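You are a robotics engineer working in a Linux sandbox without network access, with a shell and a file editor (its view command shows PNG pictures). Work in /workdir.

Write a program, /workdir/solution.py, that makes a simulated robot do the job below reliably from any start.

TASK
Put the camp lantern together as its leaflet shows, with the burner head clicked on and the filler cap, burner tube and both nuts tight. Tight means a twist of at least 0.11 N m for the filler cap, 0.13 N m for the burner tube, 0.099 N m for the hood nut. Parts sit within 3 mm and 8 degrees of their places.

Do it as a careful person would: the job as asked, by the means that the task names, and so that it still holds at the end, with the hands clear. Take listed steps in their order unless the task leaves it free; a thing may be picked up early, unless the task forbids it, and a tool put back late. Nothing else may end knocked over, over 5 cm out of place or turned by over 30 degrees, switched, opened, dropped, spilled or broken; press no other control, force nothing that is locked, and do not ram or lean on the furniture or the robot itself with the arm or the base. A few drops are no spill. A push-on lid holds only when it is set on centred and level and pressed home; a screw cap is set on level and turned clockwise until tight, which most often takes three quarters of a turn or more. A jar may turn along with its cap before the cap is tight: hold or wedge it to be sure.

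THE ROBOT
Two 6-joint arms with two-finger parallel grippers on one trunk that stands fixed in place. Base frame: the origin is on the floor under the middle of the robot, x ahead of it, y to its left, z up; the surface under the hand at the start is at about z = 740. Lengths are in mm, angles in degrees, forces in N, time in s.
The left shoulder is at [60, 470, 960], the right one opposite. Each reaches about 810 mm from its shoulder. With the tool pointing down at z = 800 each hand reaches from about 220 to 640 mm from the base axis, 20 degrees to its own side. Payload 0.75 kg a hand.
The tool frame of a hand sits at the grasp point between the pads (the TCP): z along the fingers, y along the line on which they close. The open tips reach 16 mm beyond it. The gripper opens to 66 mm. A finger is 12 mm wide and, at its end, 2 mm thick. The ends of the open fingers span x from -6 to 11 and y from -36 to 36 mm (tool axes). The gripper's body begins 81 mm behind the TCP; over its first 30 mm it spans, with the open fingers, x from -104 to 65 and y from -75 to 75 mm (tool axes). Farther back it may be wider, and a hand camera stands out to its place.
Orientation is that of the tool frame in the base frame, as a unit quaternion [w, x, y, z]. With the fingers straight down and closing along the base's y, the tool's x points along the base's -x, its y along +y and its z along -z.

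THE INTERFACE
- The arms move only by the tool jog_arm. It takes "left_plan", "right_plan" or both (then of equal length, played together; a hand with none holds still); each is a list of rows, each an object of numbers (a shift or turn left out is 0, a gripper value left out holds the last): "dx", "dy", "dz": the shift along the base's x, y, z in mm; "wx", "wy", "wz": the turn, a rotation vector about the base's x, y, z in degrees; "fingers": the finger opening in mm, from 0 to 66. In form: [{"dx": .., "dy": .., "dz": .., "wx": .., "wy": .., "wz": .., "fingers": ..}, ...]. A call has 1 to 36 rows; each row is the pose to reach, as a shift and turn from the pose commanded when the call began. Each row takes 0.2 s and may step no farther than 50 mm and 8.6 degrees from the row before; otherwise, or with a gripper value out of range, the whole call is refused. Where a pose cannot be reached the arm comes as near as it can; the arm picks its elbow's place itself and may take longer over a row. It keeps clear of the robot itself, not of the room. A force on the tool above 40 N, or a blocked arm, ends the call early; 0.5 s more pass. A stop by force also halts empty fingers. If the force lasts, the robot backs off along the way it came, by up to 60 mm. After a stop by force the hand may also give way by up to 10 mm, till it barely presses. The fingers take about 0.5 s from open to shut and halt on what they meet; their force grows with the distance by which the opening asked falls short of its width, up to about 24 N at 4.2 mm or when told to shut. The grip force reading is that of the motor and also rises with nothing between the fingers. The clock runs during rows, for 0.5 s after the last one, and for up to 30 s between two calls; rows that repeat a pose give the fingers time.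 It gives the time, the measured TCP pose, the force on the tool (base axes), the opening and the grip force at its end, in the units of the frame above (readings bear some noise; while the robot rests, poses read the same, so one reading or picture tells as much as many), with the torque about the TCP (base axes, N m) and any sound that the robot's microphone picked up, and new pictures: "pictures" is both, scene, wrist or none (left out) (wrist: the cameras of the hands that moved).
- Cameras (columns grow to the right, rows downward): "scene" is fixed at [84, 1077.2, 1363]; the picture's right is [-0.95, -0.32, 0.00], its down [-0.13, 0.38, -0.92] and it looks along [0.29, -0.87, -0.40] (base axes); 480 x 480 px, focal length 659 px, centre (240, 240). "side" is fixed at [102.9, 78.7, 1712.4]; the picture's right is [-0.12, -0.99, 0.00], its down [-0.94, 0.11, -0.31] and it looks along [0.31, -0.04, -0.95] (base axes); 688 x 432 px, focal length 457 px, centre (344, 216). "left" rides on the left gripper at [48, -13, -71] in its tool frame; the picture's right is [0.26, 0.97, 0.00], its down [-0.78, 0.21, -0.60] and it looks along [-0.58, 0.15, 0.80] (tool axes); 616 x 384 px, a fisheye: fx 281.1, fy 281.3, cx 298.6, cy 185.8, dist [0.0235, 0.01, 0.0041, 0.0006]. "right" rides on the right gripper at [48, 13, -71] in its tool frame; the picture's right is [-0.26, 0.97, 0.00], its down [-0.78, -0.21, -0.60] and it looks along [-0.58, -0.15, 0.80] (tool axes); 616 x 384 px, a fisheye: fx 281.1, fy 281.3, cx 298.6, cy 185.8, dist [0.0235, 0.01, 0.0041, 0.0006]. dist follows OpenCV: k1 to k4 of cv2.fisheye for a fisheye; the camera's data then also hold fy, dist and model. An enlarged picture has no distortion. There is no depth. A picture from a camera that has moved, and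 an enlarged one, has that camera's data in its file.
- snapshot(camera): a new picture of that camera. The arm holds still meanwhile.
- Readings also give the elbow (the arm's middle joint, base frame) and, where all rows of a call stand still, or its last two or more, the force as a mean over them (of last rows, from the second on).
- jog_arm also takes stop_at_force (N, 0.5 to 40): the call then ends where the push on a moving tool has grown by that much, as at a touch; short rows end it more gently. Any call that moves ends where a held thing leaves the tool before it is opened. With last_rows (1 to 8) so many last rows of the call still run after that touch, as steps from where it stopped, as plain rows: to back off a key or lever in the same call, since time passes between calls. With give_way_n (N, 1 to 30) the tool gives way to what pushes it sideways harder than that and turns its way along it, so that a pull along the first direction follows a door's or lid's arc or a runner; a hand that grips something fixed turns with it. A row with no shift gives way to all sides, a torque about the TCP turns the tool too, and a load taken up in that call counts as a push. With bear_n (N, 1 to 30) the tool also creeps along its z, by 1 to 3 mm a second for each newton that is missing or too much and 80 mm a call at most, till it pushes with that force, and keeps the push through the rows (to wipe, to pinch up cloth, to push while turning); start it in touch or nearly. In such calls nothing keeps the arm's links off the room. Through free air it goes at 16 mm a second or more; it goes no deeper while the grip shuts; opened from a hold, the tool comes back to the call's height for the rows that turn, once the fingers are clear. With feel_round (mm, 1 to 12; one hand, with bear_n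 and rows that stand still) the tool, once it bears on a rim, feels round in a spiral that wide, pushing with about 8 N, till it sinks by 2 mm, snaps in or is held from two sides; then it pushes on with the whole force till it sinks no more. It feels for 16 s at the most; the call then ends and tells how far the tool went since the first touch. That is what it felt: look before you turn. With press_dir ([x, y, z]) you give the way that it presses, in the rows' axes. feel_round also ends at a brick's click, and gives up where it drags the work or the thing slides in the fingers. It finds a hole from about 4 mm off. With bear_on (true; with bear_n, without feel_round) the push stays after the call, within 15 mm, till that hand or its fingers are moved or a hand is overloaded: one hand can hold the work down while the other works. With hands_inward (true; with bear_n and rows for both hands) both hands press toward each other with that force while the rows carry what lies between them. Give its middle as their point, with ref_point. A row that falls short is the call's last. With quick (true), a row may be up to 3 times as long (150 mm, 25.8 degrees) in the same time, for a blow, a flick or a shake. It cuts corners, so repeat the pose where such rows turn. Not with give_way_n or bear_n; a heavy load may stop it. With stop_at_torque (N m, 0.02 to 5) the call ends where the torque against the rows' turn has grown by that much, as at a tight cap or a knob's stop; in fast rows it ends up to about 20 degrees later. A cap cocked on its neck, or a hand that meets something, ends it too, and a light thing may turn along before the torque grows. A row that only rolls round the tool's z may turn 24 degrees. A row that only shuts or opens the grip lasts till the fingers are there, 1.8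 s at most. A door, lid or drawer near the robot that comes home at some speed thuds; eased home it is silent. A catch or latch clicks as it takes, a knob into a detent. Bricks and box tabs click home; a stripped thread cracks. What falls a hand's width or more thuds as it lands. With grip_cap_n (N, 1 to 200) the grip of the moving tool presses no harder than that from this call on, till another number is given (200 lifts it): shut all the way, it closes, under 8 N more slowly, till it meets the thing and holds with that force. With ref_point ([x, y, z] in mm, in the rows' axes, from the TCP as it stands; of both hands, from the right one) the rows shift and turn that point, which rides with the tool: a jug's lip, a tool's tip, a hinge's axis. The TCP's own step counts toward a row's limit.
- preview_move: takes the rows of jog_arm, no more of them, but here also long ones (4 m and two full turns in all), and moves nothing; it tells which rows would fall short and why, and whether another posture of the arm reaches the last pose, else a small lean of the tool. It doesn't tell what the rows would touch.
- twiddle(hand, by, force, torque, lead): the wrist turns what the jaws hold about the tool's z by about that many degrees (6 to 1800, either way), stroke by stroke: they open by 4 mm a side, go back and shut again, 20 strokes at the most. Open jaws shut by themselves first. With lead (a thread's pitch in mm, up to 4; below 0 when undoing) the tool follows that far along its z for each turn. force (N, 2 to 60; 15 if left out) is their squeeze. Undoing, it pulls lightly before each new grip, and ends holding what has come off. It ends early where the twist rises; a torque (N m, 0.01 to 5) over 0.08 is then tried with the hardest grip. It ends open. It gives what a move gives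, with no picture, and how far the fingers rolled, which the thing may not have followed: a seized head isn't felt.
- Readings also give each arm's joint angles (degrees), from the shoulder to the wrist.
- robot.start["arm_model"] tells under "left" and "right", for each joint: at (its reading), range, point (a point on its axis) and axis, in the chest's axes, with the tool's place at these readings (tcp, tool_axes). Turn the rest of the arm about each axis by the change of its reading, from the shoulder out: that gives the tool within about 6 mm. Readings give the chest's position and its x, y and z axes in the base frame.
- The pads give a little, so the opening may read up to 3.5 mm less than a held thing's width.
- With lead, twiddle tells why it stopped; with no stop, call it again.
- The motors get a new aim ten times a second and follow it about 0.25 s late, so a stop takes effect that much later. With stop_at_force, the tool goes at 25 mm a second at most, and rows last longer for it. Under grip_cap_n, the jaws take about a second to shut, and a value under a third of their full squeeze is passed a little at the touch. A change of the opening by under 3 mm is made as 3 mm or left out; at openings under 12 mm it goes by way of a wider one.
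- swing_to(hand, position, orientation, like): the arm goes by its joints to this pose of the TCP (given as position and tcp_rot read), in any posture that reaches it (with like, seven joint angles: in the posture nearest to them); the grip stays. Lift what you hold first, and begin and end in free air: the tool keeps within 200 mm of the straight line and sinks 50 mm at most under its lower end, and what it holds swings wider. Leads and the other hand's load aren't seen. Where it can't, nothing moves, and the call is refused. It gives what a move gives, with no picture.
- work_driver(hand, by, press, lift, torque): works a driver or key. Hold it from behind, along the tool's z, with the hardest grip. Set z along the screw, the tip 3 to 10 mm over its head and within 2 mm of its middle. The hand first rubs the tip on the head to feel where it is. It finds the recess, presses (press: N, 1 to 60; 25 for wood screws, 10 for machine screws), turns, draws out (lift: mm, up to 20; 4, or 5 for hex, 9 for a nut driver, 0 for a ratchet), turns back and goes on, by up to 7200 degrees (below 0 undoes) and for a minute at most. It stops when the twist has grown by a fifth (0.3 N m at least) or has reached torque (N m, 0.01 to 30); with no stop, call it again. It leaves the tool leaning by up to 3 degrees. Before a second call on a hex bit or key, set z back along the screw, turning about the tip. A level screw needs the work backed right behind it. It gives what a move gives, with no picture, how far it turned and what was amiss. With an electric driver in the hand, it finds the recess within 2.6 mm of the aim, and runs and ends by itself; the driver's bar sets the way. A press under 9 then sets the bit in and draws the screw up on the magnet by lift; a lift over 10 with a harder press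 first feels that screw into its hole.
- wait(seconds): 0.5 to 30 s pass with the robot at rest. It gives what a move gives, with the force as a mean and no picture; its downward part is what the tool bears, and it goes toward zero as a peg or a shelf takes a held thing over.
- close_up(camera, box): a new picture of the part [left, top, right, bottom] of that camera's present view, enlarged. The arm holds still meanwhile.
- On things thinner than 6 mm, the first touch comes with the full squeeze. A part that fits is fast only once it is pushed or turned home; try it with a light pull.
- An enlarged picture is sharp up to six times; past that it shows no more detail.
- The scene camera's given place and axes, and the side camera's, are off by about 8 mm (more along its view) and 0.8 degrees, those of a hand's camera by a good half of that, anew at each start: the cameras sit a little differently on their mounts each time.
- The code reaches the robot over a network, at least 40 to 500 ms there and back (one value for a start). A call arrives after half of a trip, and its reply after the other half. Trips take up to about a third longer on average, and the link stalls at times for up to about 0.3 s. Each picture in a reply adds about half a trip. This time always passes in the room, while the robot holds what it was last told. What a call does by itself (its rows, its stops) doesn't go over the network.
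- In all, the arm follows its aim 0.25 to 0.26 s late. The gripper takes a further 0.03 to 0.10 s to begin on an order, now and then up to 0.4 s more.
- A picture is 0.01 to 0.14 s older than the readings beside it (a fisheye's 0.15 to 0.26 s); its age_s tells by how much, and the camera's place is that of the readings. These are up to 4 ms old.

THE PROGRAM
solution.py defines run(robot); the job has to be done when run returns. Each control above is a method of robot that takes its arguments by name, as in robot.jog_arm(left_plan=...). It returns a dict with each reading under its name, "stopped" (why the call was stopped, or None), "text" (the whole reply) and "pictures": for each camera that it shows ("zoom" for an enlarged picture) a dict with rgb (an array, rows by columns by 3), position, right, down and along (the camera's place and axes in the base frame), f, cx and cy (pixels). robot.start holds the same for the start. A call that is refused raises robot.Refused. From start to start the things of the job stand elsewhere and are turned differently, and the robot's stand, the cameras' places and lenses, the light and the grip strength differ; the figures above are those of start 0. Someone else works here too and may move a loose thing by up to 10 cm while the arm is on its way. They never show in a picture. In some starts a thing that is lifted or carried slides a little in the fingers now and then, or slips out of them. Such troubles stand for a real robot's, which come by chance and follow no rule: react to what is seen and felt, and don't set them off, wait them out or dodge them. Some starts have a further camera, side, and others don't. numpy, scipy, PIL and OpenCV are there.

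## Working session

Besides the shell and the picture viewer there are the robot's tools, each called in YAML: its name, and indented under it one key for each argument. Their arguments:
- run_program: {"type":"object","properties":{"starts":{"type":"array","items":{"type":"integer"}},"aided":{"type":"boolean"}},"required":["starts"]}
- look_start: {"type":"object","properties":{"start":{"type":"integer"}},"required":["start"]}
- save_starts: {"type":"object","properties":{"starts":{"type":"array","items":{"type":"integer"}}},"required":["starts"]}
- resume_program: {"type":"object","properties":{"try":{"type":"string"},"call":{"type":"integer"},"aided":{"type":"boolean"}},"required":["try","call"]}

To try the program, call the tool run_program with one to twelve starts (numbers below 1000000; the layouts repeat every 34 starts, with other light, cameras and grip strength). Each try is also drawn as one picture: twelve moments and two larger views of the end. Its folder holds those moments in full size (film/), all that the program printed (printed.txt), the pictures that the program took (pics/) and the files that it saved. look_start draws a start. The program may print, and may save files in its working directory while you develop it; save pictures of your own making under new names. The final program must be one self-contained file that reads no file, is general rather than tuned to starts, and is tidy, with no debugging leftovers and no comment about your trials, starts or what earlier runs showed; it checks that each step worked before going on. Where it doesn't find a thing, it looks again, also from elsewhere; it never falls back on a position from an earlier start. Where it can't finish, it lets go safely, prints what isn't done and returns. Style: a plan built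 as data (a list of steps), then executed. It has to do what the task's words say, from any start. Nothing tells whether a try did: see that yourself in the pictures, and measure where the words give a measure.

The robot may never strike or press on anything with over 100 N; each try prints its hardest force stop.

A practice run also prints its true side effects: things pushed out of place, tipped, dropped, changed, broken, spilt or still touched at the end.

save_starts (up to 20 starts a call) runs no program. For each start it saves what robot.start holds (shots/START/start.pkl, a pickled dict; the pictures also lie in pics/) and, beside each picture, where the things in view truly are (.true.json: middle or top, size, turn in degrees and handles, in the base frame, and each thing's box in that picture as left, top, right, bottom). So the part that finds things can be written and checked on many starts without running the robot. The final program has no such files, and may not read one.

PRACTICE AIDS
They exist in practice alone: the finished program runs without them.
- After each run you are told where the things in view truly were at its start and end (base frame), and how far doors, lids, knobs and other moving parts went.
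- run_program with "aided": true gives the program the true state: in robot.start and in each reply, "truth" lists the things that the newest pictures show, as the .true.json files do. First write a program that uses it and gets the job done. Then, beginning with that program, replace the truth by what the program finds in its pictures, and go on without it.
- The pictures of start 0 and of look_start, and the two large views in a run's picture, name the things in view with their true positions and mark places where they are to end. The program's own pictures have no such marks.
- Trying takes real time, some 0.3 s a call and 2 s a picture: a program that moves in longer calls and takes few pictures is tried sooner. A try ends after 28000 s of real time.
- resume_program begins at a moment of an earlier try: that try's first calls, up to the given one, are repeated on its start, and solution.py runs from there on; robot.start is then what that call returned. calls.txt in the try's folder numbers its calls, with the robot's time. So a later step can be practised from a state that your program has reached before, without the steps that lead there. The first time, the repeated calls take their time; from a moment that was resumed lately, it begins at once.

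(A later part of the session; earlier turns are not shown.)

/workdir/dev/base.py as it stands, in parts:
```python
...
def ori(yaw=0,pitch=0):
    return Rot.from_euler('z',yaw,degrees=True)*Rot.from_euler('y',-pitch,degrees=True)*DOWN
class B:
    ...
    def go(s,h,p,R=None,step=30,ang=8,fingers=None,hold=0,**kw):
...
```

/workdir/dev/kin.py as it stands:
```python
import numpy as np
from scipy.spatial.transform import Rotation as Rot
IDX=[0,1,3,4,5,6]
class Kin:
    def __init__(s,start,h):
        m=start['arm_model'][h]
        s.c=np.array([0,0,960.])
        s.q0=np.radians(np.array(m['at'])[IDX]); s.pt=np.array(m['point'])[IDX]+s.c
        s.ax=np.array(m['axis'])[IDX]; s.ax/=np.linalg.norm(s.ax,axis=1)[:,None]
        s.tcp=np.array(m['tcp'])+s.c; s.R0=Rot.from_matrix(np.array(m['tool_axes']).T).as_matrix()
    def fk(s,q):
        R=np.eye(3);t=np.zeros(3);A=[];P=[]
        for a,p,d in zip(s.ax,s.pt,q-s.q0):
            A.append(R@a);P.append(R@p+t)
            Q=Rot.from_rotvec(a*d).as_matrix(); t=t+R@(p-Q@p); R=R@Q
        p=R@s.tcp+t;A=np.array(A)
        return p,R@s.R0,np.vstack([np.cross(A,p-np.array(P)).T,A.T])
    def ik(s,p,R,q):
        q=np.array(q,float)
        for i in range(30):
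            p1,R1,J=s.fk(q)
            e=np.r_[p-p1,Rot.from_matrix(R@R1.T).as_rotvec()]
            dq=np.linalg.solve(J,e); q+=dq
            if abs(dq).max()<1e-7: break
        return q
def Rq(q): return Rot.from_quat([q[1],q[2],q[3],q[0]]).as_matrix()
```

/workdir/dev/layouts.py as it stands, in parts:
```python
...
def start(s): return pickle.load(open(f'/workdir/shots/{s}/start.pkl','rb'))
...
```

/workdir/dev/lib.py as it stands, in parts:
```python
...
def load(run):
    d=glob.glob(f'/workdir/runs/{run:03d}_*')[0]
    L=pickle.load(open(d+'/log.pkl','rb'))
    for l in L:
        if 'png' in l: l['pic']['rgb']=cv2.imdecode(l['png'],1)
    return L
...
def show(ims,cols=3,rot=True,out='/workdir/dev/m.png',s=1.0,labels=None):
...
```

run_program:
  starts: [0,1,5,9]

```text
start 0: the program ran to its end; ended at 87 s after 66 calls; force stops 0; side effects: none; picture: runs/010_start0/film.png
truly, at the start (base frame, mm): pump plunger middle [328.0, 154.0, 770.0], turned -85.0 degrees; slotted collar middle [589.0, 296.0, 754.0], turned -55.0 degrees; lantern frame middle [396.0, -55.0, 782.0], turned -89.0 degrees; hard mantle middle [624.0, 165.0, 754.0], turned -100.0 degrees; glass globe middle [542.0, -259.0, 774.0], turned -75.0 degrees; lantern hood middle [575.0, -118.0, 748.0], turned -76.0 degrees; filler cap middle [333.0, 96.0, 774.0], turned -85.0 degrees; burner tube middle [338.0, 38.0, 781.0], turned -85.0 degrees; burner head middle [414.0, 44.0, 774.0], turned -85.0 degrees; hood nut middle [404.0, 160.0, 777.0], turned -85.0 degrees; hood nut middle [409.0, 102.0, 777.0], turned -85.0 degrees; drilled parts block middle [371.0, 99.0, 757.0], turned -85.0 degrees; lantern tank middle [523.0, 50.0, 789.0], turned -90.0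 degrees
truly, at the end (base frame, mm): pump plunger middle [328.0, 154.0, 770.0], turned -85.0 degrees; slotted collar middle [589.0, 296.0, 754.0], turned -55.0 degrees; lantern frame middle [396.0, -55.0, 782.0], turned -89.0 degrees; hard mantle middle [624.0, 165.0, 754.0], turned -100.0 degrees; glass globe middle [542.0, -259.0, 774.0], turned -75.0 degrees; lantern hood middle [575.0, -118.0, 748.0], turned -76.0 degrees; filler cap middle [333.0, 96.0, 774.0], turned -85.0 degrees; burner tube middle [338.0, 38.0, 781.0], turned -85.0 degrees; burner head middle [414.0, 44.0, 774.0], turned -85.0 degrees; hood nut middle [404.0, 160.0, 777.0], turned -85.0 degrees; hood nut middle [409.0, 102.0, 777.0], turned -85.0 degrees; drilled parts block middle [371.0, 99.0, 757.0], turned -85.0 degrees; lantern tank middle [523.0, 50.0, 789.0], turned -90.0 degrees; friction plate middle [460.0, -388.0, 754.0], turned -76.0 degrees; long plate rest middle [460.0, -460.0, 746.0], turned -90.0 degrees; friction plate middle [460.0, -532.0, 754.0], turned -90.0 degrees
.7  1.6] [-0.4  0.7  0.1] F [-2.1, 5.6, 1.0] None [62.8, 40.0, 0.0, 64.5, 1.6, 79.2, -1.8]
left cmd [309.2  -2.6 925.3] err [ -4.8   3.8 -23.9] [ 2.3  2.2 -0.2] F [0.3, -0.1, -2.6] None [62.3, 38.4, 0.0, 62.6, 0.6, 78.7, -1.8]
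left cmd [300.4  -1.5 888.7] err [0.4 4.3 1.1] [-0.   0.9  0.1] F [-6.1, 10.9, -1.2] None [62.1, 39.9, 0.0, 62.2, 1.8, 79.6, -3.4]
left cmd [298.9  12.3 876.6] err [ 2.7 -0.1  5.4] [-1.   0.6  0.2] F [1.2, -1.0, 1.6] None [62.1, 39.9, 0.0, 63.7, 0.2, 79.9, -2.0]
left cmd [300.6   7.4 902.1] err [ -1.5   4.4 -18.8] [ 2.1  1.8 -0.1] F [1.3, -3.0, -2.8] None [62.0, 39.7, 0.0, 63.7, 1.0, 80.1, -3.2]
left cmd [299.2   8.2 885.1] err [ 0.5  3.4 -1.6] [-0.   1.3  0.3] F [-0.2, -0.8, 1.3] None [62.0, 39.7, 0.0, 63.7, 0.9, 80.0, -3.3]
left cmd [301.    6.2 877.4] err [-0.1  1.8  4.3] [-0.1  0.5 -0.1] F [0.3, -0.8, 2.6] None [62.1, 39.9, 0.0, 63.8, 1.0, 78.8, -2.9]
left cmd [302.5  -4.3 894.5] err [-1.1  3.9 -5.5] [0.3 1.8 0.6] F [-4.9, 7.5, -0.8] None [62.6, 39.9, 0.0, 62.3, 0.7, 78.6, -3.0]
left cmd [304.2  -2.5 925.8] err [ -3.5   1.2 -20.1] [ 2.   1.8 -0.2] F [0.3, -0.1, -3.2] None [62.5, 38.6, 0.0, 61.4, 1.2, 80.0, -3.1]
left cmd [309.3  -4.5 917. ] err [ -3.6   0.1 -11.1] [ 0.8  2.  -0.1] F [3.5, -8.4, 0.8] None [62.5, 38.6, 0.0, 61.4, 0.4, 78.6, -3.4]
left cmd [ 2.929e+02 -8.000e-01  8.828e+02] err [1.1 0.8 3.3] [-0.6  0.6  0.1] F [0.4, -0.7, 2.5] None [63.0, 39.7, 0.0, 63.3, 1.3, 78.5, -2.2]
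left cmd [292.1  -2.2 887.5] err [-0.1  3.6 -1.4] [-0.2  0.8  0.3] F [-2.3, 4.8, -1.7] None [63.0, 39.7, 0.0, 63.3, 1.7, 79.0, -3.1]
left cmd [297.2   5.9 883.9] err [-1.5 -0.2  0.2] [-0.6  0.9 -0.1] F [-0.2, 0.4, 0.1] None [63.0, 39.7, 0.0, 63.6, 0.2, 79.3, -1.7]
left cmd [296.4  10.6 880.8] err [-0.5 -0.6  2.8] [-0.5  0.5 -0.2] F [-0.9, 1.7, 1.4] None [62.5, 39.8, 0.0, 63.6, 1.0, 80.2, -1.7]
left cmd [293.4   1.  912.8] err [ -2.2   5.1 -20.9] [2.  2.  0.3] F [0.3, -1.4, -3.2] None [63.0, 38.7, 0.0, 63.9, 1.4, 79.9, -2.8]
left cmd [295.2   4.  889.4] err [-1.6  1.5  2.1] [-0.5  1.   0.4] F [-0.7, 1.8, 2.7] None [63.2, 38.7, 0.0, 63.9, 0.2, 79.4, -3.1]
left cmd [300.1   2.9 883.3] err [-3.5  2.2 -0.6] [-0.1  1.  -0.3] F [-5.3, 8.4, -1.3] None [62.5, 40.2, 0.0, 63.1, 1.4, 79.4, -2.1]
left cmd [303.4  -8.2 924.7] err [ -2.2   5.6 -21.4] [2.  2.2 0.2] F [1.9, -3.2, -1.1] None [62.9, 38.1, 0.0, 62.7, 0.3, 78.1, -1.9]
left cmd [301.1  -3.2 926.8] err [ -2.6   2.3 -19.9] [ 1.4  1.5 -0.1] F [3.8, -7.0, -2.3] None [62.6, 37.8, 0.0, 62.7, 1.4, 79.0, -3.2]

start 1: the program ran to its end; ended at 64 s after 66 calls; force stops 0; side effects: none; picture: runs/010_start1/film.png
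truly, at the start (base frame, mm): pump plunger middle [414.0, 252.0, 770.0], turned -123.0 degrees; slotted collar middle [618.0, 252.0, 754.0], turned -97.0 degrees; lantern frame middle [461.0, -133.0, 782.0], turned -63.0 degrees; hard mantle middle [558.0, 97.0, 754.0], turned -71.0 degrees; glass globe middle [596.0, -284.0, 774.0], turned -98.0 degrees; lantern hood middle [589.0, -169.0, 748.0], turned -103.0 degrees; filler cap middle [383.0, 203.0, 774.0], turned -123.0 degrees; burner tube middle [352.0, 154.0, 781.0], turned -123.0 degrees; burner head middle [416.0, 113.0, 774.0], turned -123.0 degrees; hood nut middle [478.0, 211.0, 777.0], turned -123.0 degrees; hood nut middle [447.0, 162.0, 777.0], turned -123.0 degrees; drilled parts block middle [415.0, 183.0, 757.0], turned -123.0 degrees; lantern tank middle [523.0, 0.0, 789.0], turned -90.0 degrees
truly, at the end (base frame, mm): pump plunger middle [414.0, 252.0, 770.0], turned -123.0 degrees; slotted collar middle [618.0, 252.0, 754.0], turned -97.0 degrees; lantern frame middle [461.0, -133.0, 782.0], turned -63.0 degrees; hard mantle middle [558.0, 97.0, 754.0], turned -71.0 degrees; glass globe middle [596.0, -284.0, 774.0], turned -98.0 degrees; lantern hood middle [589.0, -169.0, 748.0], turned -103.0 degrees; filler cap middle [383.0, 203.0, 774.0], turned -123.0 degrees; burner tube middle [352.0, 154.0, 781.0], turned -123.0 degrees; burner head middle [416.0, 113.0, 774.0], turned -123.0 degrees; hood nut middle [478.0, 211.0, 777.0], turned -123.0 degrees; hood nut middle [447.0, 162.0, 777.0], turned -123.0 degrees; drilled parts block middle [415.0, 183.0, 757.0], turned -123.0 degrees; lantern tank middle [523.0, 0.0, 789.0], turned -90.0 degrees; friction plate middle [460.0,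 -438.0, 754.0], turned -76.0 degrees; long plate rest middle [460.0, -510.0, 746.0], turned -90.0 degrees; friction plate middle [460.0, -582.0, 754.0], turned -90.0 degrees
] err [1.2 1.9 4.5] [-0.8  0.4 -0.1] F [2.8, -1.9, 3.2] None [62.7, 39.8, 0.0, 64.4, 1.5, 79.0, -2.0]
left cmd [309.2  -2.6 925.3] err [ -5.6   4.6 -22.3] [ 2.   2.2 -0.1] F [-1.7, 0.5, -3.9] None [62.3, 37.9, 0.0, 63.2, 0.6, 78.4, -1.6]
left cmd [300.4  -1.5 888.7] err [-0.4  3.4  1. ] [-0.5  0.6  0.4] F [-2.7, 6.7, 0.4] None [62.2, 39.5, 0.0, 62.9, 1.6, 78.7, -2.9]
left cmd [298.9  12.3 876.6] err [0.8 0.1 3.6] [-1.2  0.6  0. ] F [1.2, -1.7, 1.7] None [62.3, 39.6, 0.0, 64.5, 0.2, 79.2, -2.1]
left cmd [300.6   7.4 902.1] err [ -2.5   3.8 -17.7] [1.5 1.3 0.2] F [4.5, -10.5, -0.7] None [62.2, 39.1, 0.0, 64.8, 0.9, 79.1, -2.6]
left cmd [299.2   8.2 885.1] err [-0.6  3.6 -0.9] [-0.4  1.   0.5] F [0.8, -1.5, 2.5] None [62.2, 39.0, 0.0, 64.8, 0.7, 79.1, -3.0]
left cmd [301.    6.2 877.4] err [-1.3  2.3  1.7] [-0.4  0.7 -0.1] F [-2.7, 5.1, -0.1] None [62.1, 39.6, 0.0, 64.8, 1.3, 77.8, -3.0]
left cmd [302.5  -4.3 894.5] err [-1.4  5.8 -6.9] [0.4 1.5 0.6] F [-3.5, 8.1, -2.0] None [62.6, 39.6, 0.0, 63.0, 0.4, 78.2, -3.0]
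left cmd [304.2  -2.5 925.8] err [ -2.4   4.3 -22.5] [1.9 1.7 0. ] F [-0.9, -0.2, -4.1] None [62.2, 38.1, 0.0, 62.7, 1.2, 79.1, -3.1]
left cmd [309.3  -4.5 917. ] err [ -3.4   4.7 -13. ] [1.2 2.  0.3] F [-2.5, 3.8, -2.8] None [62.2, 38.1, 0.0, 62.7, 0.4, 78.3, -3.3]
left cmd [ 2.929e+02 -8.000e-01  8.828e+02] err [0.9 2.4 2.7] [-0.5  0.7 -0. ] F [-2.8, 6.2, 0.0] None [63.0, 39.5, 0.0, 63.8, 1.3, 78.3, -2.4]
left cmd [292.1  -2.2 887.5] err [ 0.2  4.4 -0. ] [0.1 0.5 0.8] F [-4.8, 11.5, -1.4] None [63.1, 39.5, 0.0, 63.3, 1.3, 79.3, -2.4]
left cmd [297.2   5.9 883.9] err [-1.  -0.5  2.5] [-0.8  0.5 -0.2] F [0.8, -2.8, 3.2] None [63.1, 39.5, 0.0, 63.5, -0.1, 79.3, -1.6]
left cmd [296.4  10.6 880.8] err [-0.7 -0.5  2.3] [-0.6  0.3 -0.3] F [2.2, -3.9, 2.1] None [62.5, 39.5, 0.0, 64.2, 0.9, 79.6, -1.6]
left cmd [293.4   1.  912.7] err [ -0.4   6.2 -20.1] [1.9 1.6 0.3] F [2.6, -3.4, -2.4] None [62.8, 38.5, 0.0, 64.2, 1.2, 79.7, -2.9]
left cmd [295.2   4.  889.4] err [0.1 2.6 3.3] [-0.5  0.7  0.6] F [-0.6, 3.8, 2.2] None [63.1, 38.5, 0.0, 64.1, 0.0, 79.3, -3.1]
left cmd [300.1   2.9 883.3] err [-2.   3.2  0.3] [ 0.1  0.5 -0.3] F [-6.5, 11.4, -1.4] None [62.5, 40.0, 0.0, 63.2, 0.9, 79.4, -1.9]
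left cmd [303.4  -8.2 924.7] err [ -1.8   6.6 -22.8] [2.3 2.3 0.2] F [-1.3, 1.5, -3.3] None [62.8, 38.3, 0.0, 62.6, 0.3, 78.3, -1.8]
left cmd [301.1  -3.2 926.8] err [ -2.9   3.3 -20. ] [ 1.9  1.7 -0. ] F [-1.0, 1.8, -4.3] None [62.6, 37.9, 0.0, 62.5, 1.4, 79.6, -3.1]

start 5: the program ran to its end; ended at 74 s after 66 calls; force stops 0; side effects: none; picture: runs/010_start5/film.png
truly, at the start (base frame, mm): pump plunger middle [300.0, 172.0, 770.0], turned -75.0 degrees; slotted collar middle [536.0, 215.0, 754.0], turned -100.0 degrees; lantern frame middle [354.0, -78.0, 782.0], turned -65.0 degrees; hard mantle middle [527.0, 123.0, 754.0], turned -97.0 degrees; glass globe middle [487.0, -188.0, 774.0], turned -115.0 degrees; lantern hood middle [612.0, -207.0, 748.0], turned -109.0 degrees; filler cap middle [315.0, 116.0, 774.0], turned -75.0 degrees; burner tube middle [330.0, 60.0, 781.0], turned -75.0 degrees; burner head middle [403.0, 80.0, 774.0], turned -75.0 degrees; hood nut middle [373.0, 192.0, 777.0], turned -75.0 degrees; hood nut middle [388.0, 136.0, 777.0], turned -75.0 degrees; drilled parts block middle [351.0, 126.0, 757.0], turned -75.0 degrees; lantern tank middle [523.0, 0.0, 789.0], turned -90.0 degrees
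truly, at the end (base frame, mm): pump plunger middle [300.0, 172.0, 770.0], turned -75.0 degrees; slotted collar middle [536.0, 215.0, 754.0], turned -100.0 degrees; lantern frame middle [354.0, -78.0, 782.0], turned -65.0 degrees; hard mantle middle [527.0, 123.0, 754.0], turned -97.0 degrees; glass globe middle [487.0, -188.0, 774.0], turned -115.0 degrees; lantern hood middle [612.0, -207.0, 748.0], turned -109.0 degrees; filler cap middle [315.0, 116.0, 774.0], turned -75.0 degrees; burner tube middle [330.0, 60.0, 781.0], turned -75.0 degrees; burner head middle [403.0, 80.0, 774.0], turned -75.0 degrees; hood nut middle [373.0, 192.0, 777.0], turned -75.0 degrees; hood nut middle [388.0, 136.0, 777.0], turned -75.0 degrees; drilled parts block middle [351.0, 126.0, 757.0], turned -75.0 degrees; lantern tank middle [523.0, 0.0, 789.0], turned -90.0 degrees; friction plate middle [460.0, -438.0, 754.0], turned -76.0 degrees; long plate rest middle [460.0, -510.0, 746.0], turned -90.0 degrees; friction plate middle [460.0, -582.0, 754.0], turned -90.0 degrees
 875.3] err [-0.6  2.2  3.2] [-0.6  0.7  0.3] F [0.4, 0.2, 2.6] None [62.8, 39.9, 0.0, 64.5, 1.6, 79.2, -1.5]
left cmd [309.2  -2.6 925.3] err [ -3.5   4.  -24.4] [2.1 2.4 0.1] F [0.4, 0.3, -3.9] None [62.1, 38.5, 0.0, 62.4, 0.7, 78.8, -1.7]
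left cmd [300.4  -1.5 888.7] err [0.3 2.8 0.2] [0.  1.  0.4] F [-5.1, 9.9, -1.3] None [62.2, 40.2, 0.0, 61.8, 1.7, 79.7, -3.1]
left cmd [298.9  12.3 876.6] err [ 1.5 -0.9  4.4] [-0.9  0.7  0.3] F [1.0, -2.0, 2.3] None [62.2, 40.2, 0.0, 63.4, 0.2, 80.0, -1.7]
left cmd [300.6   7.4 902.1] err [ -2.9   3.  -19.2] [2.1 2.  0.1] F [0.3, -1.7, -3.4] None [62.2, 39.9, 0.0, 63.6, 1.3, 80.2, -3.0]
left cmd [299.2   8.2 885.1] err [-0.3  2.5 -2. ] [0.  1.4 0.5] F [2.9, -5.1, 1.3] None [62.2, 39.9, 0.0, 63.6, 0.9, 80.1, -3.0]
left cmd [301.    6.2 877.4] err [-1.6  0.8  3.8] [-0.3  0.7 -0.1] F [0.3, -2.9, 2.8] None [62.2, 39.9, 0.0, 63.9, 1.3, 78.6, -3.0]
left cmd [302.5  -4.3 894.5] err [-1.8  4.7 -6.5] [0.6 1.8 0.5] F [-3.4, 8.0, -2.3] None [62.6, 39.9, 0.0, 62.4, 0.6, 78.7, -3.1]
left cmd [304.2  -2.5 925.8] err [ -3.9   3.2 -21.6] [ 2.1  1.8 -0.2] F [0.0, -0.1, -3.3] None [62.4, 38.3, 0.0, 62.2, 1.2, 79.7, -3.0]
left cmd [309.3  -4.5 917. ] err [ -4.2   3.6 -12.4] [1.3 1.9 0.2] F [1.7, -4.4, 0.0] None [62.4, 38.3, 0.0, 62.2, 0.2, 78.6, -3.1]
left cmd [ 2.929e+02 -8.000e-01  8.828e+02] err [0.6 2.1 4.3] [-0.5  0.4  0.1] F [1.1, -0.9, 2.1] None [63.1, 39.3, 0.0, 63.7, 1.2, 78.4, -2.1]
left cmd [292.1  -2.2 887.5] err [-0.7  4.  -0.8] [-0.3  0.6  0.3] F [-2.7, 5.3, -0.9] None [63.1, 39.4, 0.0, 63.7, 1.6, 78.8, -2.9]
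left cmd [297.2   5.9 883.9] err [-2.3  1.7  1.5] [-0.2  0.9 -0.4] F [-4.1, 8.9, 0.1] None [63.0, 39.5, 0.0, 63.7, 0.1, 79.8, -1.8]
left cmd [296.4  10.6 880.8] err [-0.8  0.7  1.5] [-0.4  0.4 -0.2] F [2.1, -2.8, 1.7] None [62.5, 39.5, 0.0, 64.3, 1.0, 79.8, -1.8]
left cmd [293.4   1.  912.7] err [ -1.4   5.5 -20.4] [2.2 2.1 0.4] F [-0.4, 1.2, -4.0] None [62.9, 39.0, 0.0, 63.3, 1.5, 80.6, -2.8]
left cmd [295.2   4.  889.4] err [-1.7  2.2 -0. ] [-0.2  1.1  0.3] F [1.3, -3.9, 1.4] None [63.2, 39.0, 0.0, 63.9, 0.2, 79.4, -3.4]
left cmd [300.1   2.9 883.3] err [-2.8  2.8  1.8] [-0.   1.  -0.2] F [-2.5, 5.8, 1.4] None [62.4, 40.0, 0.0, 62.9, 1.4, 79.8, -2.0]
left cmd [303.4  -8.2 924.7] err [ -2.9   6.6 -22.6] [2.4 2.6 0.3] F [0.2, -1.4, -3.4] None [62.8, 38.2, 0.0, 62.7, 0.5, 78.4, -1.9]
left cmd [301.1  -3.2 926.8] err [ -3.2   3.7 -20.2] [ 1.8  1.9 -0. ] F [1.2, -2.3, -3.7] None [62.5, 37.8, 0.0, 62.6, 1.6, 79.5, -3.2]

start 9: the program ran to its end; ended at 78 s after 66 calls; force stops 0; side effects: none; picture: runs/010_start9/film.png
truly, at the start (base frame, mm): pump plunger middle [387.0, 280.0, 770.0], turned -91.0 degrees; slotted collar middle [563.0, 283.0, 754.0], turned -79.0 degrees; lantern frame middle [465.0, -99.0, 782.0], turned -88.0 degrees; hard mantle middle [572.0, 169.0, 754.0], turned -120.0 degrees; glass globe middle [462.0, -222.0, 774.0], turned -80.0 degrees; lantern hood middle [633.0, -164.0, 748.0], turned -85.0 degrees; filler cap middle [387.0, 222.0, 774.0], turned -91.0 degrees; burner tube middle [386.0, 164.0, 781.0], turned -91.0 degrees; burner head middle [462.0, 163.0, 774.0], turned -91.0 degrees; hood nut middle [463.0, 279.0, 777.0], turned -91.0 degrees; hood nut middle [463.0, 221.0, 777.0], turned -91.0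 degrees; drilled parts block middle [425.0, 221.0, 757.0], turned -91.0 degrees; lantern tank middle [523.0, 50.0, 789.0], turned -90.0 degrees
truly, at the end (base frame, mm): pump plunger middle [387.0, 280.0, 770.0], turned -91.0 degrees; slotted collar middle [563.0, 283.0, 754.0], turned -79.0 degrees; lantern frame middle [465.0, -99.0, 782.0], turned -88.0 degrees; hard mantle middle [572.0, 169.0, 754.0], turned -120.0 degrees; glass globe middle [462.0, -222.0, 774.0], turned -80.0 degrees; lantern hood middle [633.0, -164.0, 748.0], turned -85.0 degrees; filler cap middle [387.0, 222.0, 774.0], turned -91.0 degrees; burner tube middle [386.0, 164.0, 781.0], turned -91.0 degrees; burner head middle [462.0, 163.0, 774.0], turned -91.0 degrees; hood nut middle [463.0, 279.0, 777.0], turned -91.0 degrees; hood nut middle [463.0, 221.0, 777.0], turned -91.0 degrees; lantern tank middle [523.0, 50.0, 789.0], turned -90.0 degrees; drilled parts block middle [425.0, 221.0, 757.0], turned -91.0 degrees; friction plate middle [460.0, -388.0, 754.0], turned -76.0 degrees; long plate rest middle [460.0, -460.0, 746.0], turned -90.0 degrees; friction plate middle [460.0, -532.0, 754.0], turned -90.0 degrees
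 2.1] [-0.4  0.6 -0.1] F [-0.7, 2.8, 1.6] None [62.9, 40.0, 0.0, 64.4, 1.4, 79.1, -1.8]
left cmd [309.2  -2.6 925.3] err [ -4.6   3.4 -22.1] [ 2.1  2.  -0.2] F [-1.0, 0.0, -4.7] None [62.3, 38.2, 0.0, 62.6, 0.4, 78.7, -1.7]
left cmd [300.4  -1.5 888.7] err [-0.   2.2  2.8] [-0.6  0.4  0.2] F [-1.4, 4.5, 0.2] None [62.3, 39.5, 0.0, 62.4, 1.6, 78.9, -3.0]
left cmd [298.9  12.3 876.6] err [0.6 0.5 5.4] [-1.1  0.5 -0.3] F [0.5, -1.9, 2.4] None [62.3, 39.6, 0.0, 64.3, 0.1, 79.6, -2.2]
left cmd [300.6   7.4 902.1] err [ -3.4   4.3 -17.8] [ 1.8  1.7 -0.1] F [3.3, -6.6, -2.2] None [62.3, 39.2, 0.0, 64.5, 1.0, 79.6, -3.0]
left cmd [299.2   8.2 885.1] err [-1.2  3.7 -0.8] [-0.1  1.1  0.3] F [-1.4, 2.0, 0.2] None [62.3, 39.2, 0.0, 64.5, 0.7, 79.5, -3.0]
left cmd [301.    6.2 877.4] err [-3.   3.   1.9] [ 0.2  0.8 -0.2] F [-2.9, 6.6, 0.8] None [62.2, 39.8, 0.0, 64.5, 1.1, 78.6, -3.0]
left cmd [302.5  -4.3 894.5] err [-2.1  6.1 -8.2] [0.8 1.6 0.3] F [-4.1, 6.7, -1.2] None [62.7, 39.8, 0.0, 63.0, 0.3, 78.3, -3.1]
left cmd [304.2  -2.5 925.8] err [ -3.8   2.8 -22.6] [ 1.9  2.  -0.2] F [0.3, -0.3, -4.7] None [62.4, 38.4, 0.0, 62.2, 1.3, 79.5, -3.1]
left cmd [309.3  -4.5 917. ] err [ -2.8   2.4 -13.2] [ 1.2  1.5 -0.1] F [2.2, -3.0, -0.1] None [62.4, 38.4, 0.0, 62.1, 0.0, 78.3, -3.3]
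left cmd [ 2.929e+02 -8.000e-01  8.828e+02] err [ 1.4 -1.6  4.5] [-0.8  0.2 -0.1] F [1.2, -2.0, 1.9] None [63.2, 39.8, 0.0, 62.8, 1.1, 78.4, -2.2]
left cmd [292.1  -2.2 887.5] err [-0.6  2.2 -0.2] [-0.   0.6  0.7] F [-4.8, 10.7, -1.0] None [63.2, 39.8, 0.0, 62.8, 1.5, 79.3, -2.4]
left cmd [297.2   5.9 883.9] err [-1.5 -2.9  3. ] [-0.9  0.5 -0.2] F [0.1, -1.8, 2.4] None [63.2, 39.9, 0.0, 62.7, 0.1, 79.6, -1.6]
left cmd [296.4  10.6 880.8] err [-1.  -2.9  1.1] [-0.7  0.2 -0.2] F [1.5, -3.4, 1.1] None [62.6, 39.9, 0.0, 63.7, 0.9, 79.6, -1.6]
left cmd [293.4   1.  912.7] err [ -2.    4.  -19.9] [1.9 1.9 0.2] F [-1.2, 1.5, -4.7] None [63.0, 38.9, 0.0, 63.4, 1.4, 80.2, -2.9]
left cmd [295.2   4.  889.4] err [-0.6  1.9  1.7] [-0.4  0.9  0.2] F [1.4, -1.9, 2.2] None [63.1, 38.9, 0.0, 63.7, 0.1, 79.5, -3.5]
left cmd [300.1   2.9 883.3] err [-2.3  2.5  1.2] [-0.   0.5 -0.6] F [-5.6, 10.9, -1.1] None [62.5, 39.9, 0.0, 63.1, 1.1, 79.4, -2.1]
left cmd [303.4  -8.2 924.7] err [ -1.7   7.1 -22.5] [ 2.3  2.  -0.1] F [0.9, -0.1, -2.8] None [62.8, 38.2, 0.0, 62.9, 0.0, 78.2, -2.0]
left cmd [301.1  -3.2 926.8] err [ -2.6   3.5 -21.5] [1.9 1.7 0.1] F [0.1, -1.6, -3.6] None [62.5, 37.9, 0.0, 62.7, 1.5, 79.3, -3.0]
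```

```bash
cd /workdir/dev; cat > plot.py <<'E'
import numpy as np,cv2
COL=[(255,0,0),(0,140,0),(0,0,255),(200,120,0),(160,0,160),(0,160,160),(0,0,0)]
def plot(series,w=440,h=300,title='',line=True):
    im=np.full((h,w,3),255,'u1');X=np.concatenate([s[0] for s in series]);Y=np.concatenate([s[1] for s in series])
    x0,x1,y0,y1=X.min(),X.max()+1e-9,Y.min(),Y.max()+1e-9
    f=lambda x,y:(int(45+(x-x0)/(x1-x0)*(w-55)),int(h-20-(y-y0)/(y1-y0)*(h-40)))
    for t in np.linspace(0,1,5):
        y=y0+t*(y1-y0);x=x0+t*(x1-x0);cv2.line(im,f(x0,y),f(x1,y),(220,)*3);cv2.putText(im,'%.2f'%y,(0,f(x0,y)[1]+4),0,.35,(0,0,0));cv2.line(im,f(x,y0),f(x,y1),(220,)*3);cv2.putText(im,'%.2f'%x,(f(x,y0)[0]-20,h-5),0,.35,(0,0,0))
    for k,(x,y) in enumerate(series):
        p=[f(a,b) for a,b in zip(x,y)]
        for a in p: cv2.circle(im,a,2,COL[k%7],-1)
        if line: cv2.polylines(im,[np.array(p)],False,COL[k%7],1,cv2.LINE_AA)
    cv2.putText(im,title,(50,12),0,.45,(0,0,0));return im
E
cat > an2.py <<'E'
from lib import *
from plot import plot
Ls=[pickle.load(open(f,'rb')) for f in sorted(glob.glob('/workdir/runs/010_*/log.pkl'))]
D=[[np.array([l[i] for l in L]) for i in range(1,5)] for L in Ls]
print('ik-read',[(d[1]-d[2]).mean(0) for d in D],(D[0][1]-D[0][2]).std(0))
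ims=[plot([(d[0][:40,j],d[1][:40,j]) for d in D],title=f'q vs cmd {j}') for j in range(6)]
ims+=[plot([(d[0][:,j]-d[1][:,j],d[3][:,j]) for d in D],title=f'tau vs lag {j}',line=False) for j in range(6)]
for j in range(6): print(j,[np.polyfit(d[0][:,j]-d[1][:,j],d[3][:,j],1) for d in D])
show(ims,4,rot=False)
for j in range(6):
  o=''
  for d in D:
    lag=(d[0]-d[1])[40:,j];mv=np.diff(d[1][39:,j]);th=.25
    o+=' | hi %.2f(%.2f) lo %.2f(%.2f)'%(lag[mv>th].mean(),lag[mv>th].std(),lag[mv<-th].mean(),lag[mv<-th].std())
  print(j,o)
E
python3 an2.py
```

```text
ik-read [array([ 0.01,  0.02, -0.03, -0.  ,  0.02,  0.03]), array([ 0.  ,  0.  , -0.  , -0.01, -0.01, -0.02]), array([ 0.  , -0.02,  0.03, -0.03, -0.02, -0.  ]), array([-0.01, -0.04,  0.04, -0.  , -0.04, -0.03])] [0.04 0.05 0.06 0.05 0.07 0.06]
0 [array([-0.33,  0.07]), array([-1.04,  0.33]), array([-0.59,  0.21]), array([-0.61,  0.15])]
1 [array([-0.65, -0.15]), array([-0.85, -0.  ]), array([-0.67, -0.15]), array([-0.75, -0.06])]
2 [array([-1.15, -0.46]), array([-2.82, -2.27]), array([-0.57, -0.33]), array([-2.36, -1.4 ])]
3 [array([-0.28, -0.27]), array([-0.22, -0.17]), array([-0.2 , -0.19]), array([-0.23, -0.2 ])]
4 [array([-0.68, -0.12]), array([-1.29,  0.34]), array([-0.11, -0.1 ]), array([-0.43,  0.01])]
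5 [array([-0.03,  0.02]), array([-0.05,  0.02]), array([-0.04,  0.02]), array([-0.06,  0.03])]
0  | hi 0.45(0.09) lo 0.12(0.05) | hi 0.51(0.07) lo 0.12(0.06) | hi 0.47(0.10) lo 0.22(0.04) | hi 0.41(0.10) lo 0.09(0.06)
1  | hi 0.56(0.11) lo -1.90(0.24) | hi 0.79(0.11) lo -1.70(0.15) | hi 0.63(0.29) lo -1.95(0.17) | hi 0.62(0.18) lo -1.85(0.17)
2  | hi -0.25(0.29) lo -0.67(0.36) | hi -0.52(0.18) lo -1.22(0.24) | hi -0.34(0.37) lo -0.66(0.25) | hi -0.21(0.39) lo -0.97(0.28)
3  | hi -0.77(0.12) lo -1.09(0.16) | hi -0.61(0.15) lo -0.99(0.16) | hi -0.76(0.12) lo -1.15(0.15) | hi -0.65(0.11) lo -0.92(0.09)
4  | hi 0.10(0.39) lo -0.32(0.26) | hi 0.36(0.22) lo 0.02(0.22) | hi -0.06(0.46) lo -0.28(0.16) | hi 0.26(0.26) lo -0.10(0.18)
5  | hi 0.57(0.08) lo 0.42(0.13) | hi 0.53(0.17) lo 0.19(0.14) | hi 0.51(0.15) lo 0.33(0.07) | hi 0.64(0.16) lo 0.33(0.10)
```

View /workdir/dev/m.png

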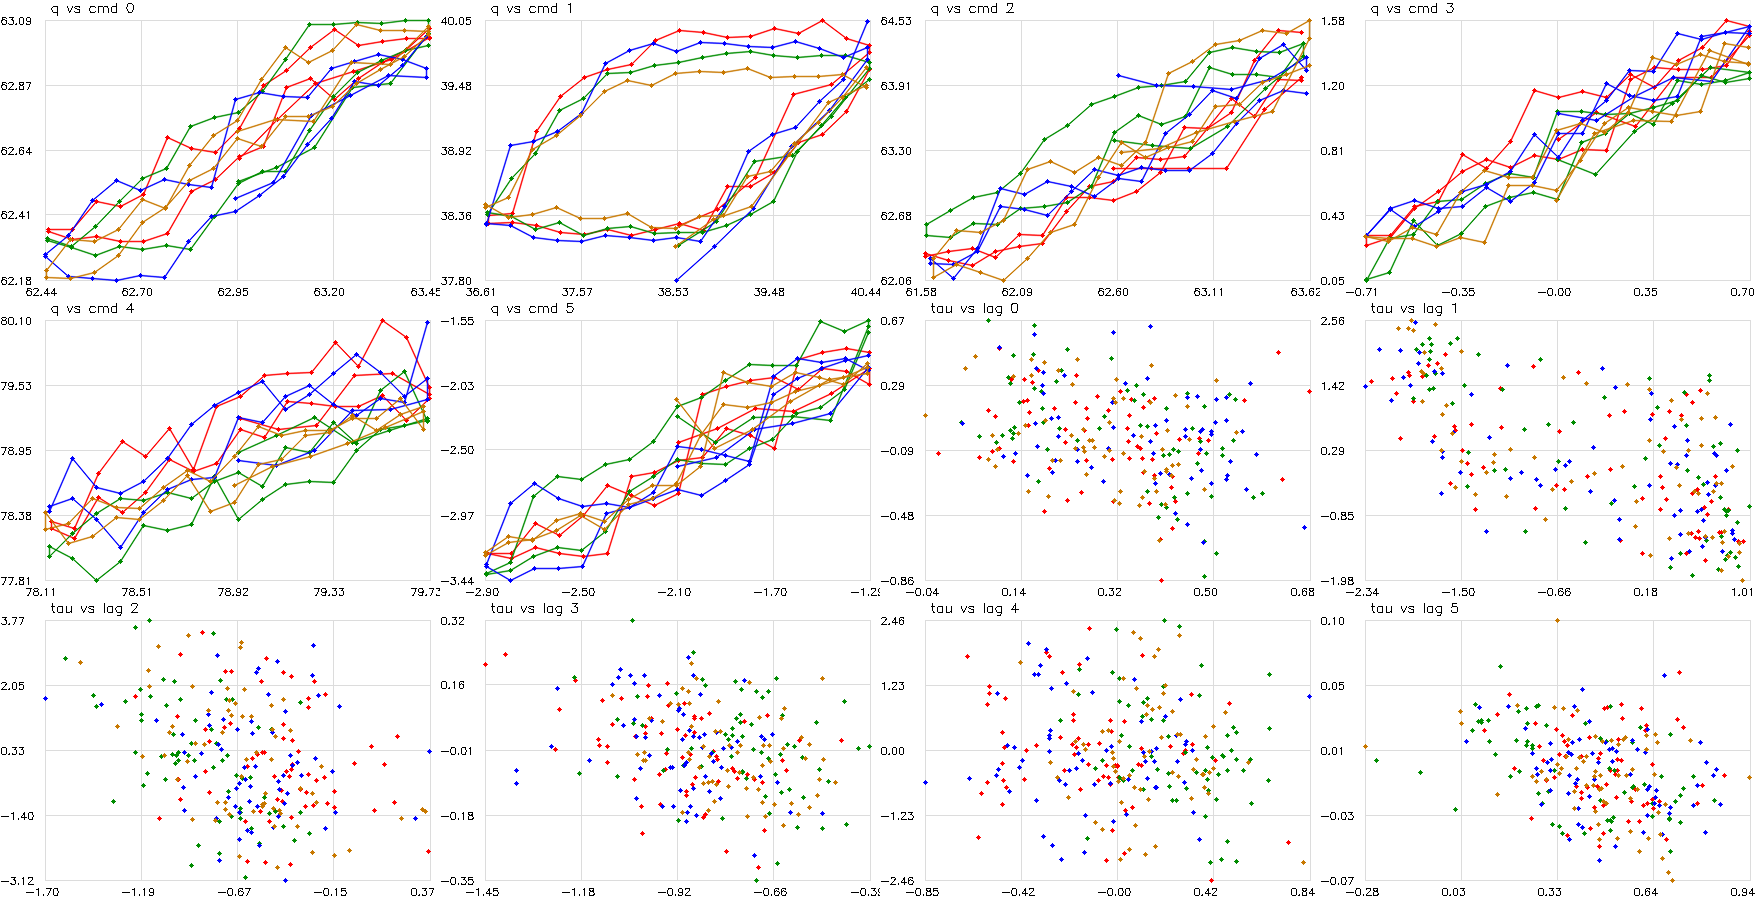

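```bash
cd /workdir/dev; cat > an3.py <<'E'
from lib import *
Ls=[pickle.load(open(f,'rb')) for f in sorted(glob.glob('/workdir/runs/010_*/log.pkl'))]
L=Ls[0]
for a,l in list(zip(L,L[1:]))[4:32]: print('%.1f'%l[5],'lag',l[1]-l[2],'dq',l[2]-a[2],'tau',l[4])
E
python3 an3.py; tail -5 /workdir/runs/010_start0/calls.txt; ls /workdir/runs/010_start0
```

```text
12.4 lag [ 0.42  0.68 -0.4  -0.79  0.29  0.62] dq [ 0.08  0.28  0.3   0.25 -0.19  0.18] tau [-0.56 -0.62 -0.25 -0.28 -0.01 -0.02]
13.7 lag [ 0.43  0.62 -0.38 -0.84  0.23  0.73] dq [-0.01  0.06 -0.03  0.06  0.06 -0.11] tau [-0.4  -0.71 -0.19 -0.18  0.07  0.03]
14.8 lag [ 0.36  0.32 -0.51 -0.97 -0.31  0.53] dq [0.   0.06 0.01 0.04 0.44 0.1 ] tau [-0.08  0.97  2.74 -0.08  1.85  0.01]
16.0 lag [ 0.31 -0.08 -0.29 -0.89 -0.56  0.41] dq [-0.01  0.16 -0.35 -0.16  0.15  0.02] tau [-0.4   0.96  1.68 -0.12  1.07  0.01]
17.1 lag [ 0.26 -0.2  -0.59 -0.9  -0.25  0.47] dq [-0.01 -0.12  0.17 -0.08 -0.41 -0.16] tau [ 0.15 -0.06  0.11  0.11  0.24  0.01]
18.3 lag [ 0.14 -0.48 -0.42 -0.83 -0.56  0.28] dq [ 0.05  0.04 -0.29 -0.16  0.21  0.09] tau [0.19 1.64 2.37 0.08 1.19 0.02]
19.4 lag [ 0.14 -0.65 -0.56 -1.   -0.4   0.2 ] dq [-0.06 -0.07  0.01  0.08 -0.26 -0.02] tau [ 0.32  0.61  0.22  0.15 -0.02  0.  ]
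20.6 lag [ 0.16 -0.87 -0.25 -0.95 -0.49  0.14] dq [-0.08 -0.01 -0.43 -0.14 -0.01 -0.04] tau [0.3  1.74 2.13 0.16 0.98 0.04]
21.7 lag [ 0.15 -1.16 -0.2  -1.07 -0.57  0.1 ] dq [-0.05  0.04 -0.18  0.04 -0.02 -0.06] tau [0.2  1.36 1.81 0.12 0.87 0.03]
22.9 lag [ 0.24 -1.41 -0.24 -1.13 -0.49  0.72] dq [-0.15  0.02 -0.08 -0.03 -0.18 -0.72] tau [ 0.19  0.74 -0.48  0.12 -0.7   0.06]
24.0 lag [ 0.26 -1.56 -0.39 -1.25 -0.5   0.71] dq [-0.08 -0.09  0.02  0.04 -0.09 -0.09] tau [-0.16  0.7  -0.37 -0.01 -0.57  0.03]
25.1 lag [ 0.18 -1.59 -0.52 -1.04 -0.05  0.54] dq [ 0.02 -0.21  0.   -0.31 -0.55  0.07] tau [-0.46 -0.3  -2.65 -0.09 -2.08  0.04]
26.3 lag [ 0.08 -1.79 -0.29 -0.96 -0.51  0.36] dq [ 0.04 -0.04 -0.36 -0.16  0.36  0.07] tau [-0.1   1.75  1.46  0.03  0.33  0.02]
27.4 lag [ 0.22 -1.95 -0.42 -1.13 -0.36  0.48] dq [-0.2  -0.07  0.01  0.08 -0.25 -0.22] tau [ 0.03  1.59  1.   -0.    0.08  0.04]
28.6 lag [ 0.2  -2.03 -0.33 -0.94 -0.6   0.52] dq [-0.04 -0.16 -0.22 -0.28  0.14 -0.14] tau [ 0.15  0.49 -0.73  0.1  -0.83  0.  ]
29.8 lag [ 0.12 -1.96 -0.53 -1.   -0.41  0.34] dq [ 0.02 -0.31  0.08 -0.03 -0.29  0.08] tau [ 0.32  1.65  0.27  0.12 -0.55  0.01]
31.0 lag [ 0.15 -1.49 -0.63 -0.92 -0.03  0.46] dq [-0.1  -0.71 -0.03 -0.17 -0.48 -0.22] tau [ 0.13  0.28 -1.57  0.04 -1.52 -0.01]
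32.1 lag [ 0.09 -1.71 -0.71 -1.01 -0.19  0.36] dq [ 0.   -0.02 -0.05 -0.    0.06  0.  ] tau [ 0.1   1.8   1.03  0.05 -0.08  0.01]
33.2 lag [ 0.1  -1.64 -0.74 -0.95 -0.13  0.35] dq [-0.01 -0.07  0.03 -0.06 -0.06  0.  ] tau [-0.09  1.96  0.92 -0.02 -0.27  0.02]
34.4 lag [ 0.19 -1.41 -0.54 -0.91  0.06  0.49] dq [-0.03  0.01 -0.07  0.04 -0.09 -0.04] tau [-0.2  -0.14 -1.29 -0.03 -1.08  0.04]
35.6 lag [ 0.24 -1.15 -0.37 -0.99 -0.2   0.51] dq [ 0.01 -0.02 -0.05  0.17  0.36  0.08] tau [ 0.35  0.68  0.57  0.07  0.1  -0.  ]
36.7 lag [ 0.32 -0.85 -0.38 -1.01  0.03  0.65] dq [-0.02 -0.06  0.14  0.1  -0.13 -0.04] tau [ 0.25 -0.74 -2.71  0.03 -1.95 -0.02]
37.9 lag [ 0.39 -0.6  -0.3  -1.03 -0.04  0.78] dq [-0.   -0.01  0.04  0.12  0.17 -0.02] tau [ 0.21 -0.4  -0.81  0.02 -0.52 -0.02]
39.1 lag [ 0.42 -0.4  -0.2  -1.02 -0.23  0.86] dq [0.03 0.04 0.03 0.07 0.29 0.02] tau [-0.25 -0.18 -0.41 -0.16 -0.38 -0.  ]
40.2 lag [ 0.34 -0.11 -0.38 -0.88 -0.03  0.39] dq [ 0.15 -0.05  0.3  -0.05 -0.1   0.57] tau [ 0.03 -1.29 -1.47 -0.02 -0.66 -0.01]
41.5 lag [ 0.36  0.08 -0.5  -0.87  0.    0.47] dq [0.04 0.05 0.24 0.07 0.06 0.03] tau [-0.07 -1.51 -1.56 -0.08 -0.53 -0.05]
42.6 lag [ 0.34  0.26 -0.42 -0.76 -0.2   0.48] dq [ 0.08  0.06  0.05 -0.03  0.3   0.09] tau [-0.05 -0.37  0.63 -0.09  0.67 -0.02]
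43.7 lag [ 0.36  0.55 -0.52 -0.73 -0.03  0.56] dq [ 0.04 -0.06  0.22  0.06 -0.07  0.02] tau [-0.14 -0.4   0.27 -0.08  0.36 -0.03]
62 80.6 s jog_arm
63 81.8 s jog_arm
64 83.4 s jog_arm
65 84.8 s jog_arm
66 86.4 s jog_arm
calls.txt
film
film.png
log.pkl
pics
printed.txt
solution.py
```

```bash
cd /workdir; cat dev/base.py | sed "s/^        print(h,'cmd'.*//" > solution.py; cat dev/kin.py >> solution.py; cat >> solution.py <<'E'
def run(robot):
    b=B(robot); h='left'; k=Kin(robot.start,h); f=open('out.txt','w')
    b.go('right',[300,-300,1000],ori(30,0))
    def pr(t,r): print(t,r['time'],r[h+'_position'],r[h+'_joint angles'],r[h+'_contact_force'],file=f,flush=True)
    for P,yaw in (([300,0,900],-65),([300,0,850],25),([330,200,900],-45)):
        pr('go',b.go(h,P,ori(yaw,0)))
        for i in range(8): pr('wait',robot.wait(seconds=0.5))
        pr('small',b.go(h,np.array(P)+(1,-2,0),ori(yaw,0)))
        for i in range(5): pr('zero',robot.jog_arm(left_plan=[{'dx':0}]))
        r=robot.close_up(camera='left',box=[200,100,300,200]); print(list(r),r['text'],file=f)
        pr('small',b.go(h,np.array(P)+(2,-4,0),ori(yaw,0),step=0.3))
        for i in range(3): pr('wait',robot.wait(seconds=0.5))
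    print(robot.wait(seconds=0.5)['text'],robot.start['arm_model']['left'],file=f)
    f.close()
E
```

```text
(no output)
```

run_program:
  starts: [5]

```text
start 5: the program ran to its end; ended at 79 s after 62 calls; force stops 0; side effects: none; picture: runs/011_start5/film.png
truly, at the start (base frame, mm): pump plunger middle [300.0, 172.0, 770.0], turned -75.0 degrees; slotted collar middle [536.0, 215.0, 754.0], turned -100.0 degrees; lantern frame middle [354.0, -78.0, 782.0], turned -65.0 degrees; hard mantle middle [527.0, 123.0, 754.0], turned -97.0 degrees; glass globe middle [487.0, -188.0, 774.0], turned -115.0 degrees; lantern hood middle [612.0, -207.0, 748.0], turned -109.0 degrees; filler cap middle [315.0, 116.0, 774.0], turned -75.0 degrees; burner tube middle [330.0, 60.0, 781.0], turned -75.0 degrees; burner head middle [403.0, 80.0, 774.0], turned -75.0 degrees; hood nut middle [373.0, 192.0, 777.0], turned -75.0 degrees; hood nut middle [388.0, 136.0, 777.0], turned -75.0 degrees; drilled parts block middle [351.0, 126.0, 757.0], turned -75.0 degrees; lantern tank middle [523.0, 0.0, 789.0], turned -90.0 degrees
truly, at the end (base frame, mm): pump plunger middle [300.0, 172.0, 770.0], turned -75.0 degrees; slotted collar middle [536.0, 215.0, 754.0], turned -100.0 degrees; lantern frame middle [354.0, -78.0, 782.0], turned -65.0 degrees; hard mantle middle [527.0, 123.0, 754.0], turned -97.0 degrees; glass globe middle [487.0, -188.0, 774.0], turned -115.0 degrees; lantern hood middle [612.0, -207.0, 748.0], turned -109.0 degrees; filler cap middle [315.0, 116.0, 774.0], turned -75.0 degrees; burner tube middle [330.0, 60.0, 781.0], turned -75.0 degrees; burner head middle [403.0, 80.0, 774.0], turned -75.0 degrees;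 hood nut middle [373.0, 192.0, 777.0], turned -75.0 degrees; hood nut middle [388.0, 136.0, 777.0], turned -75.0 degrees; drilled parts block middle [351.0, 126.0, 757.0], turned -75.0 degrees; lantern tank middle [523.0, 0.0, 789.0], turned -90.0 degrees; friction plate middle [460.0, -438.0, 754.0], turned -76.0 degrees; long plate rest middle [460.0, -510.0, 746.0], turned -90.0 degrees; friction plate middle [460.0, -582.0, 754.0], turned -90.0 degrees
```

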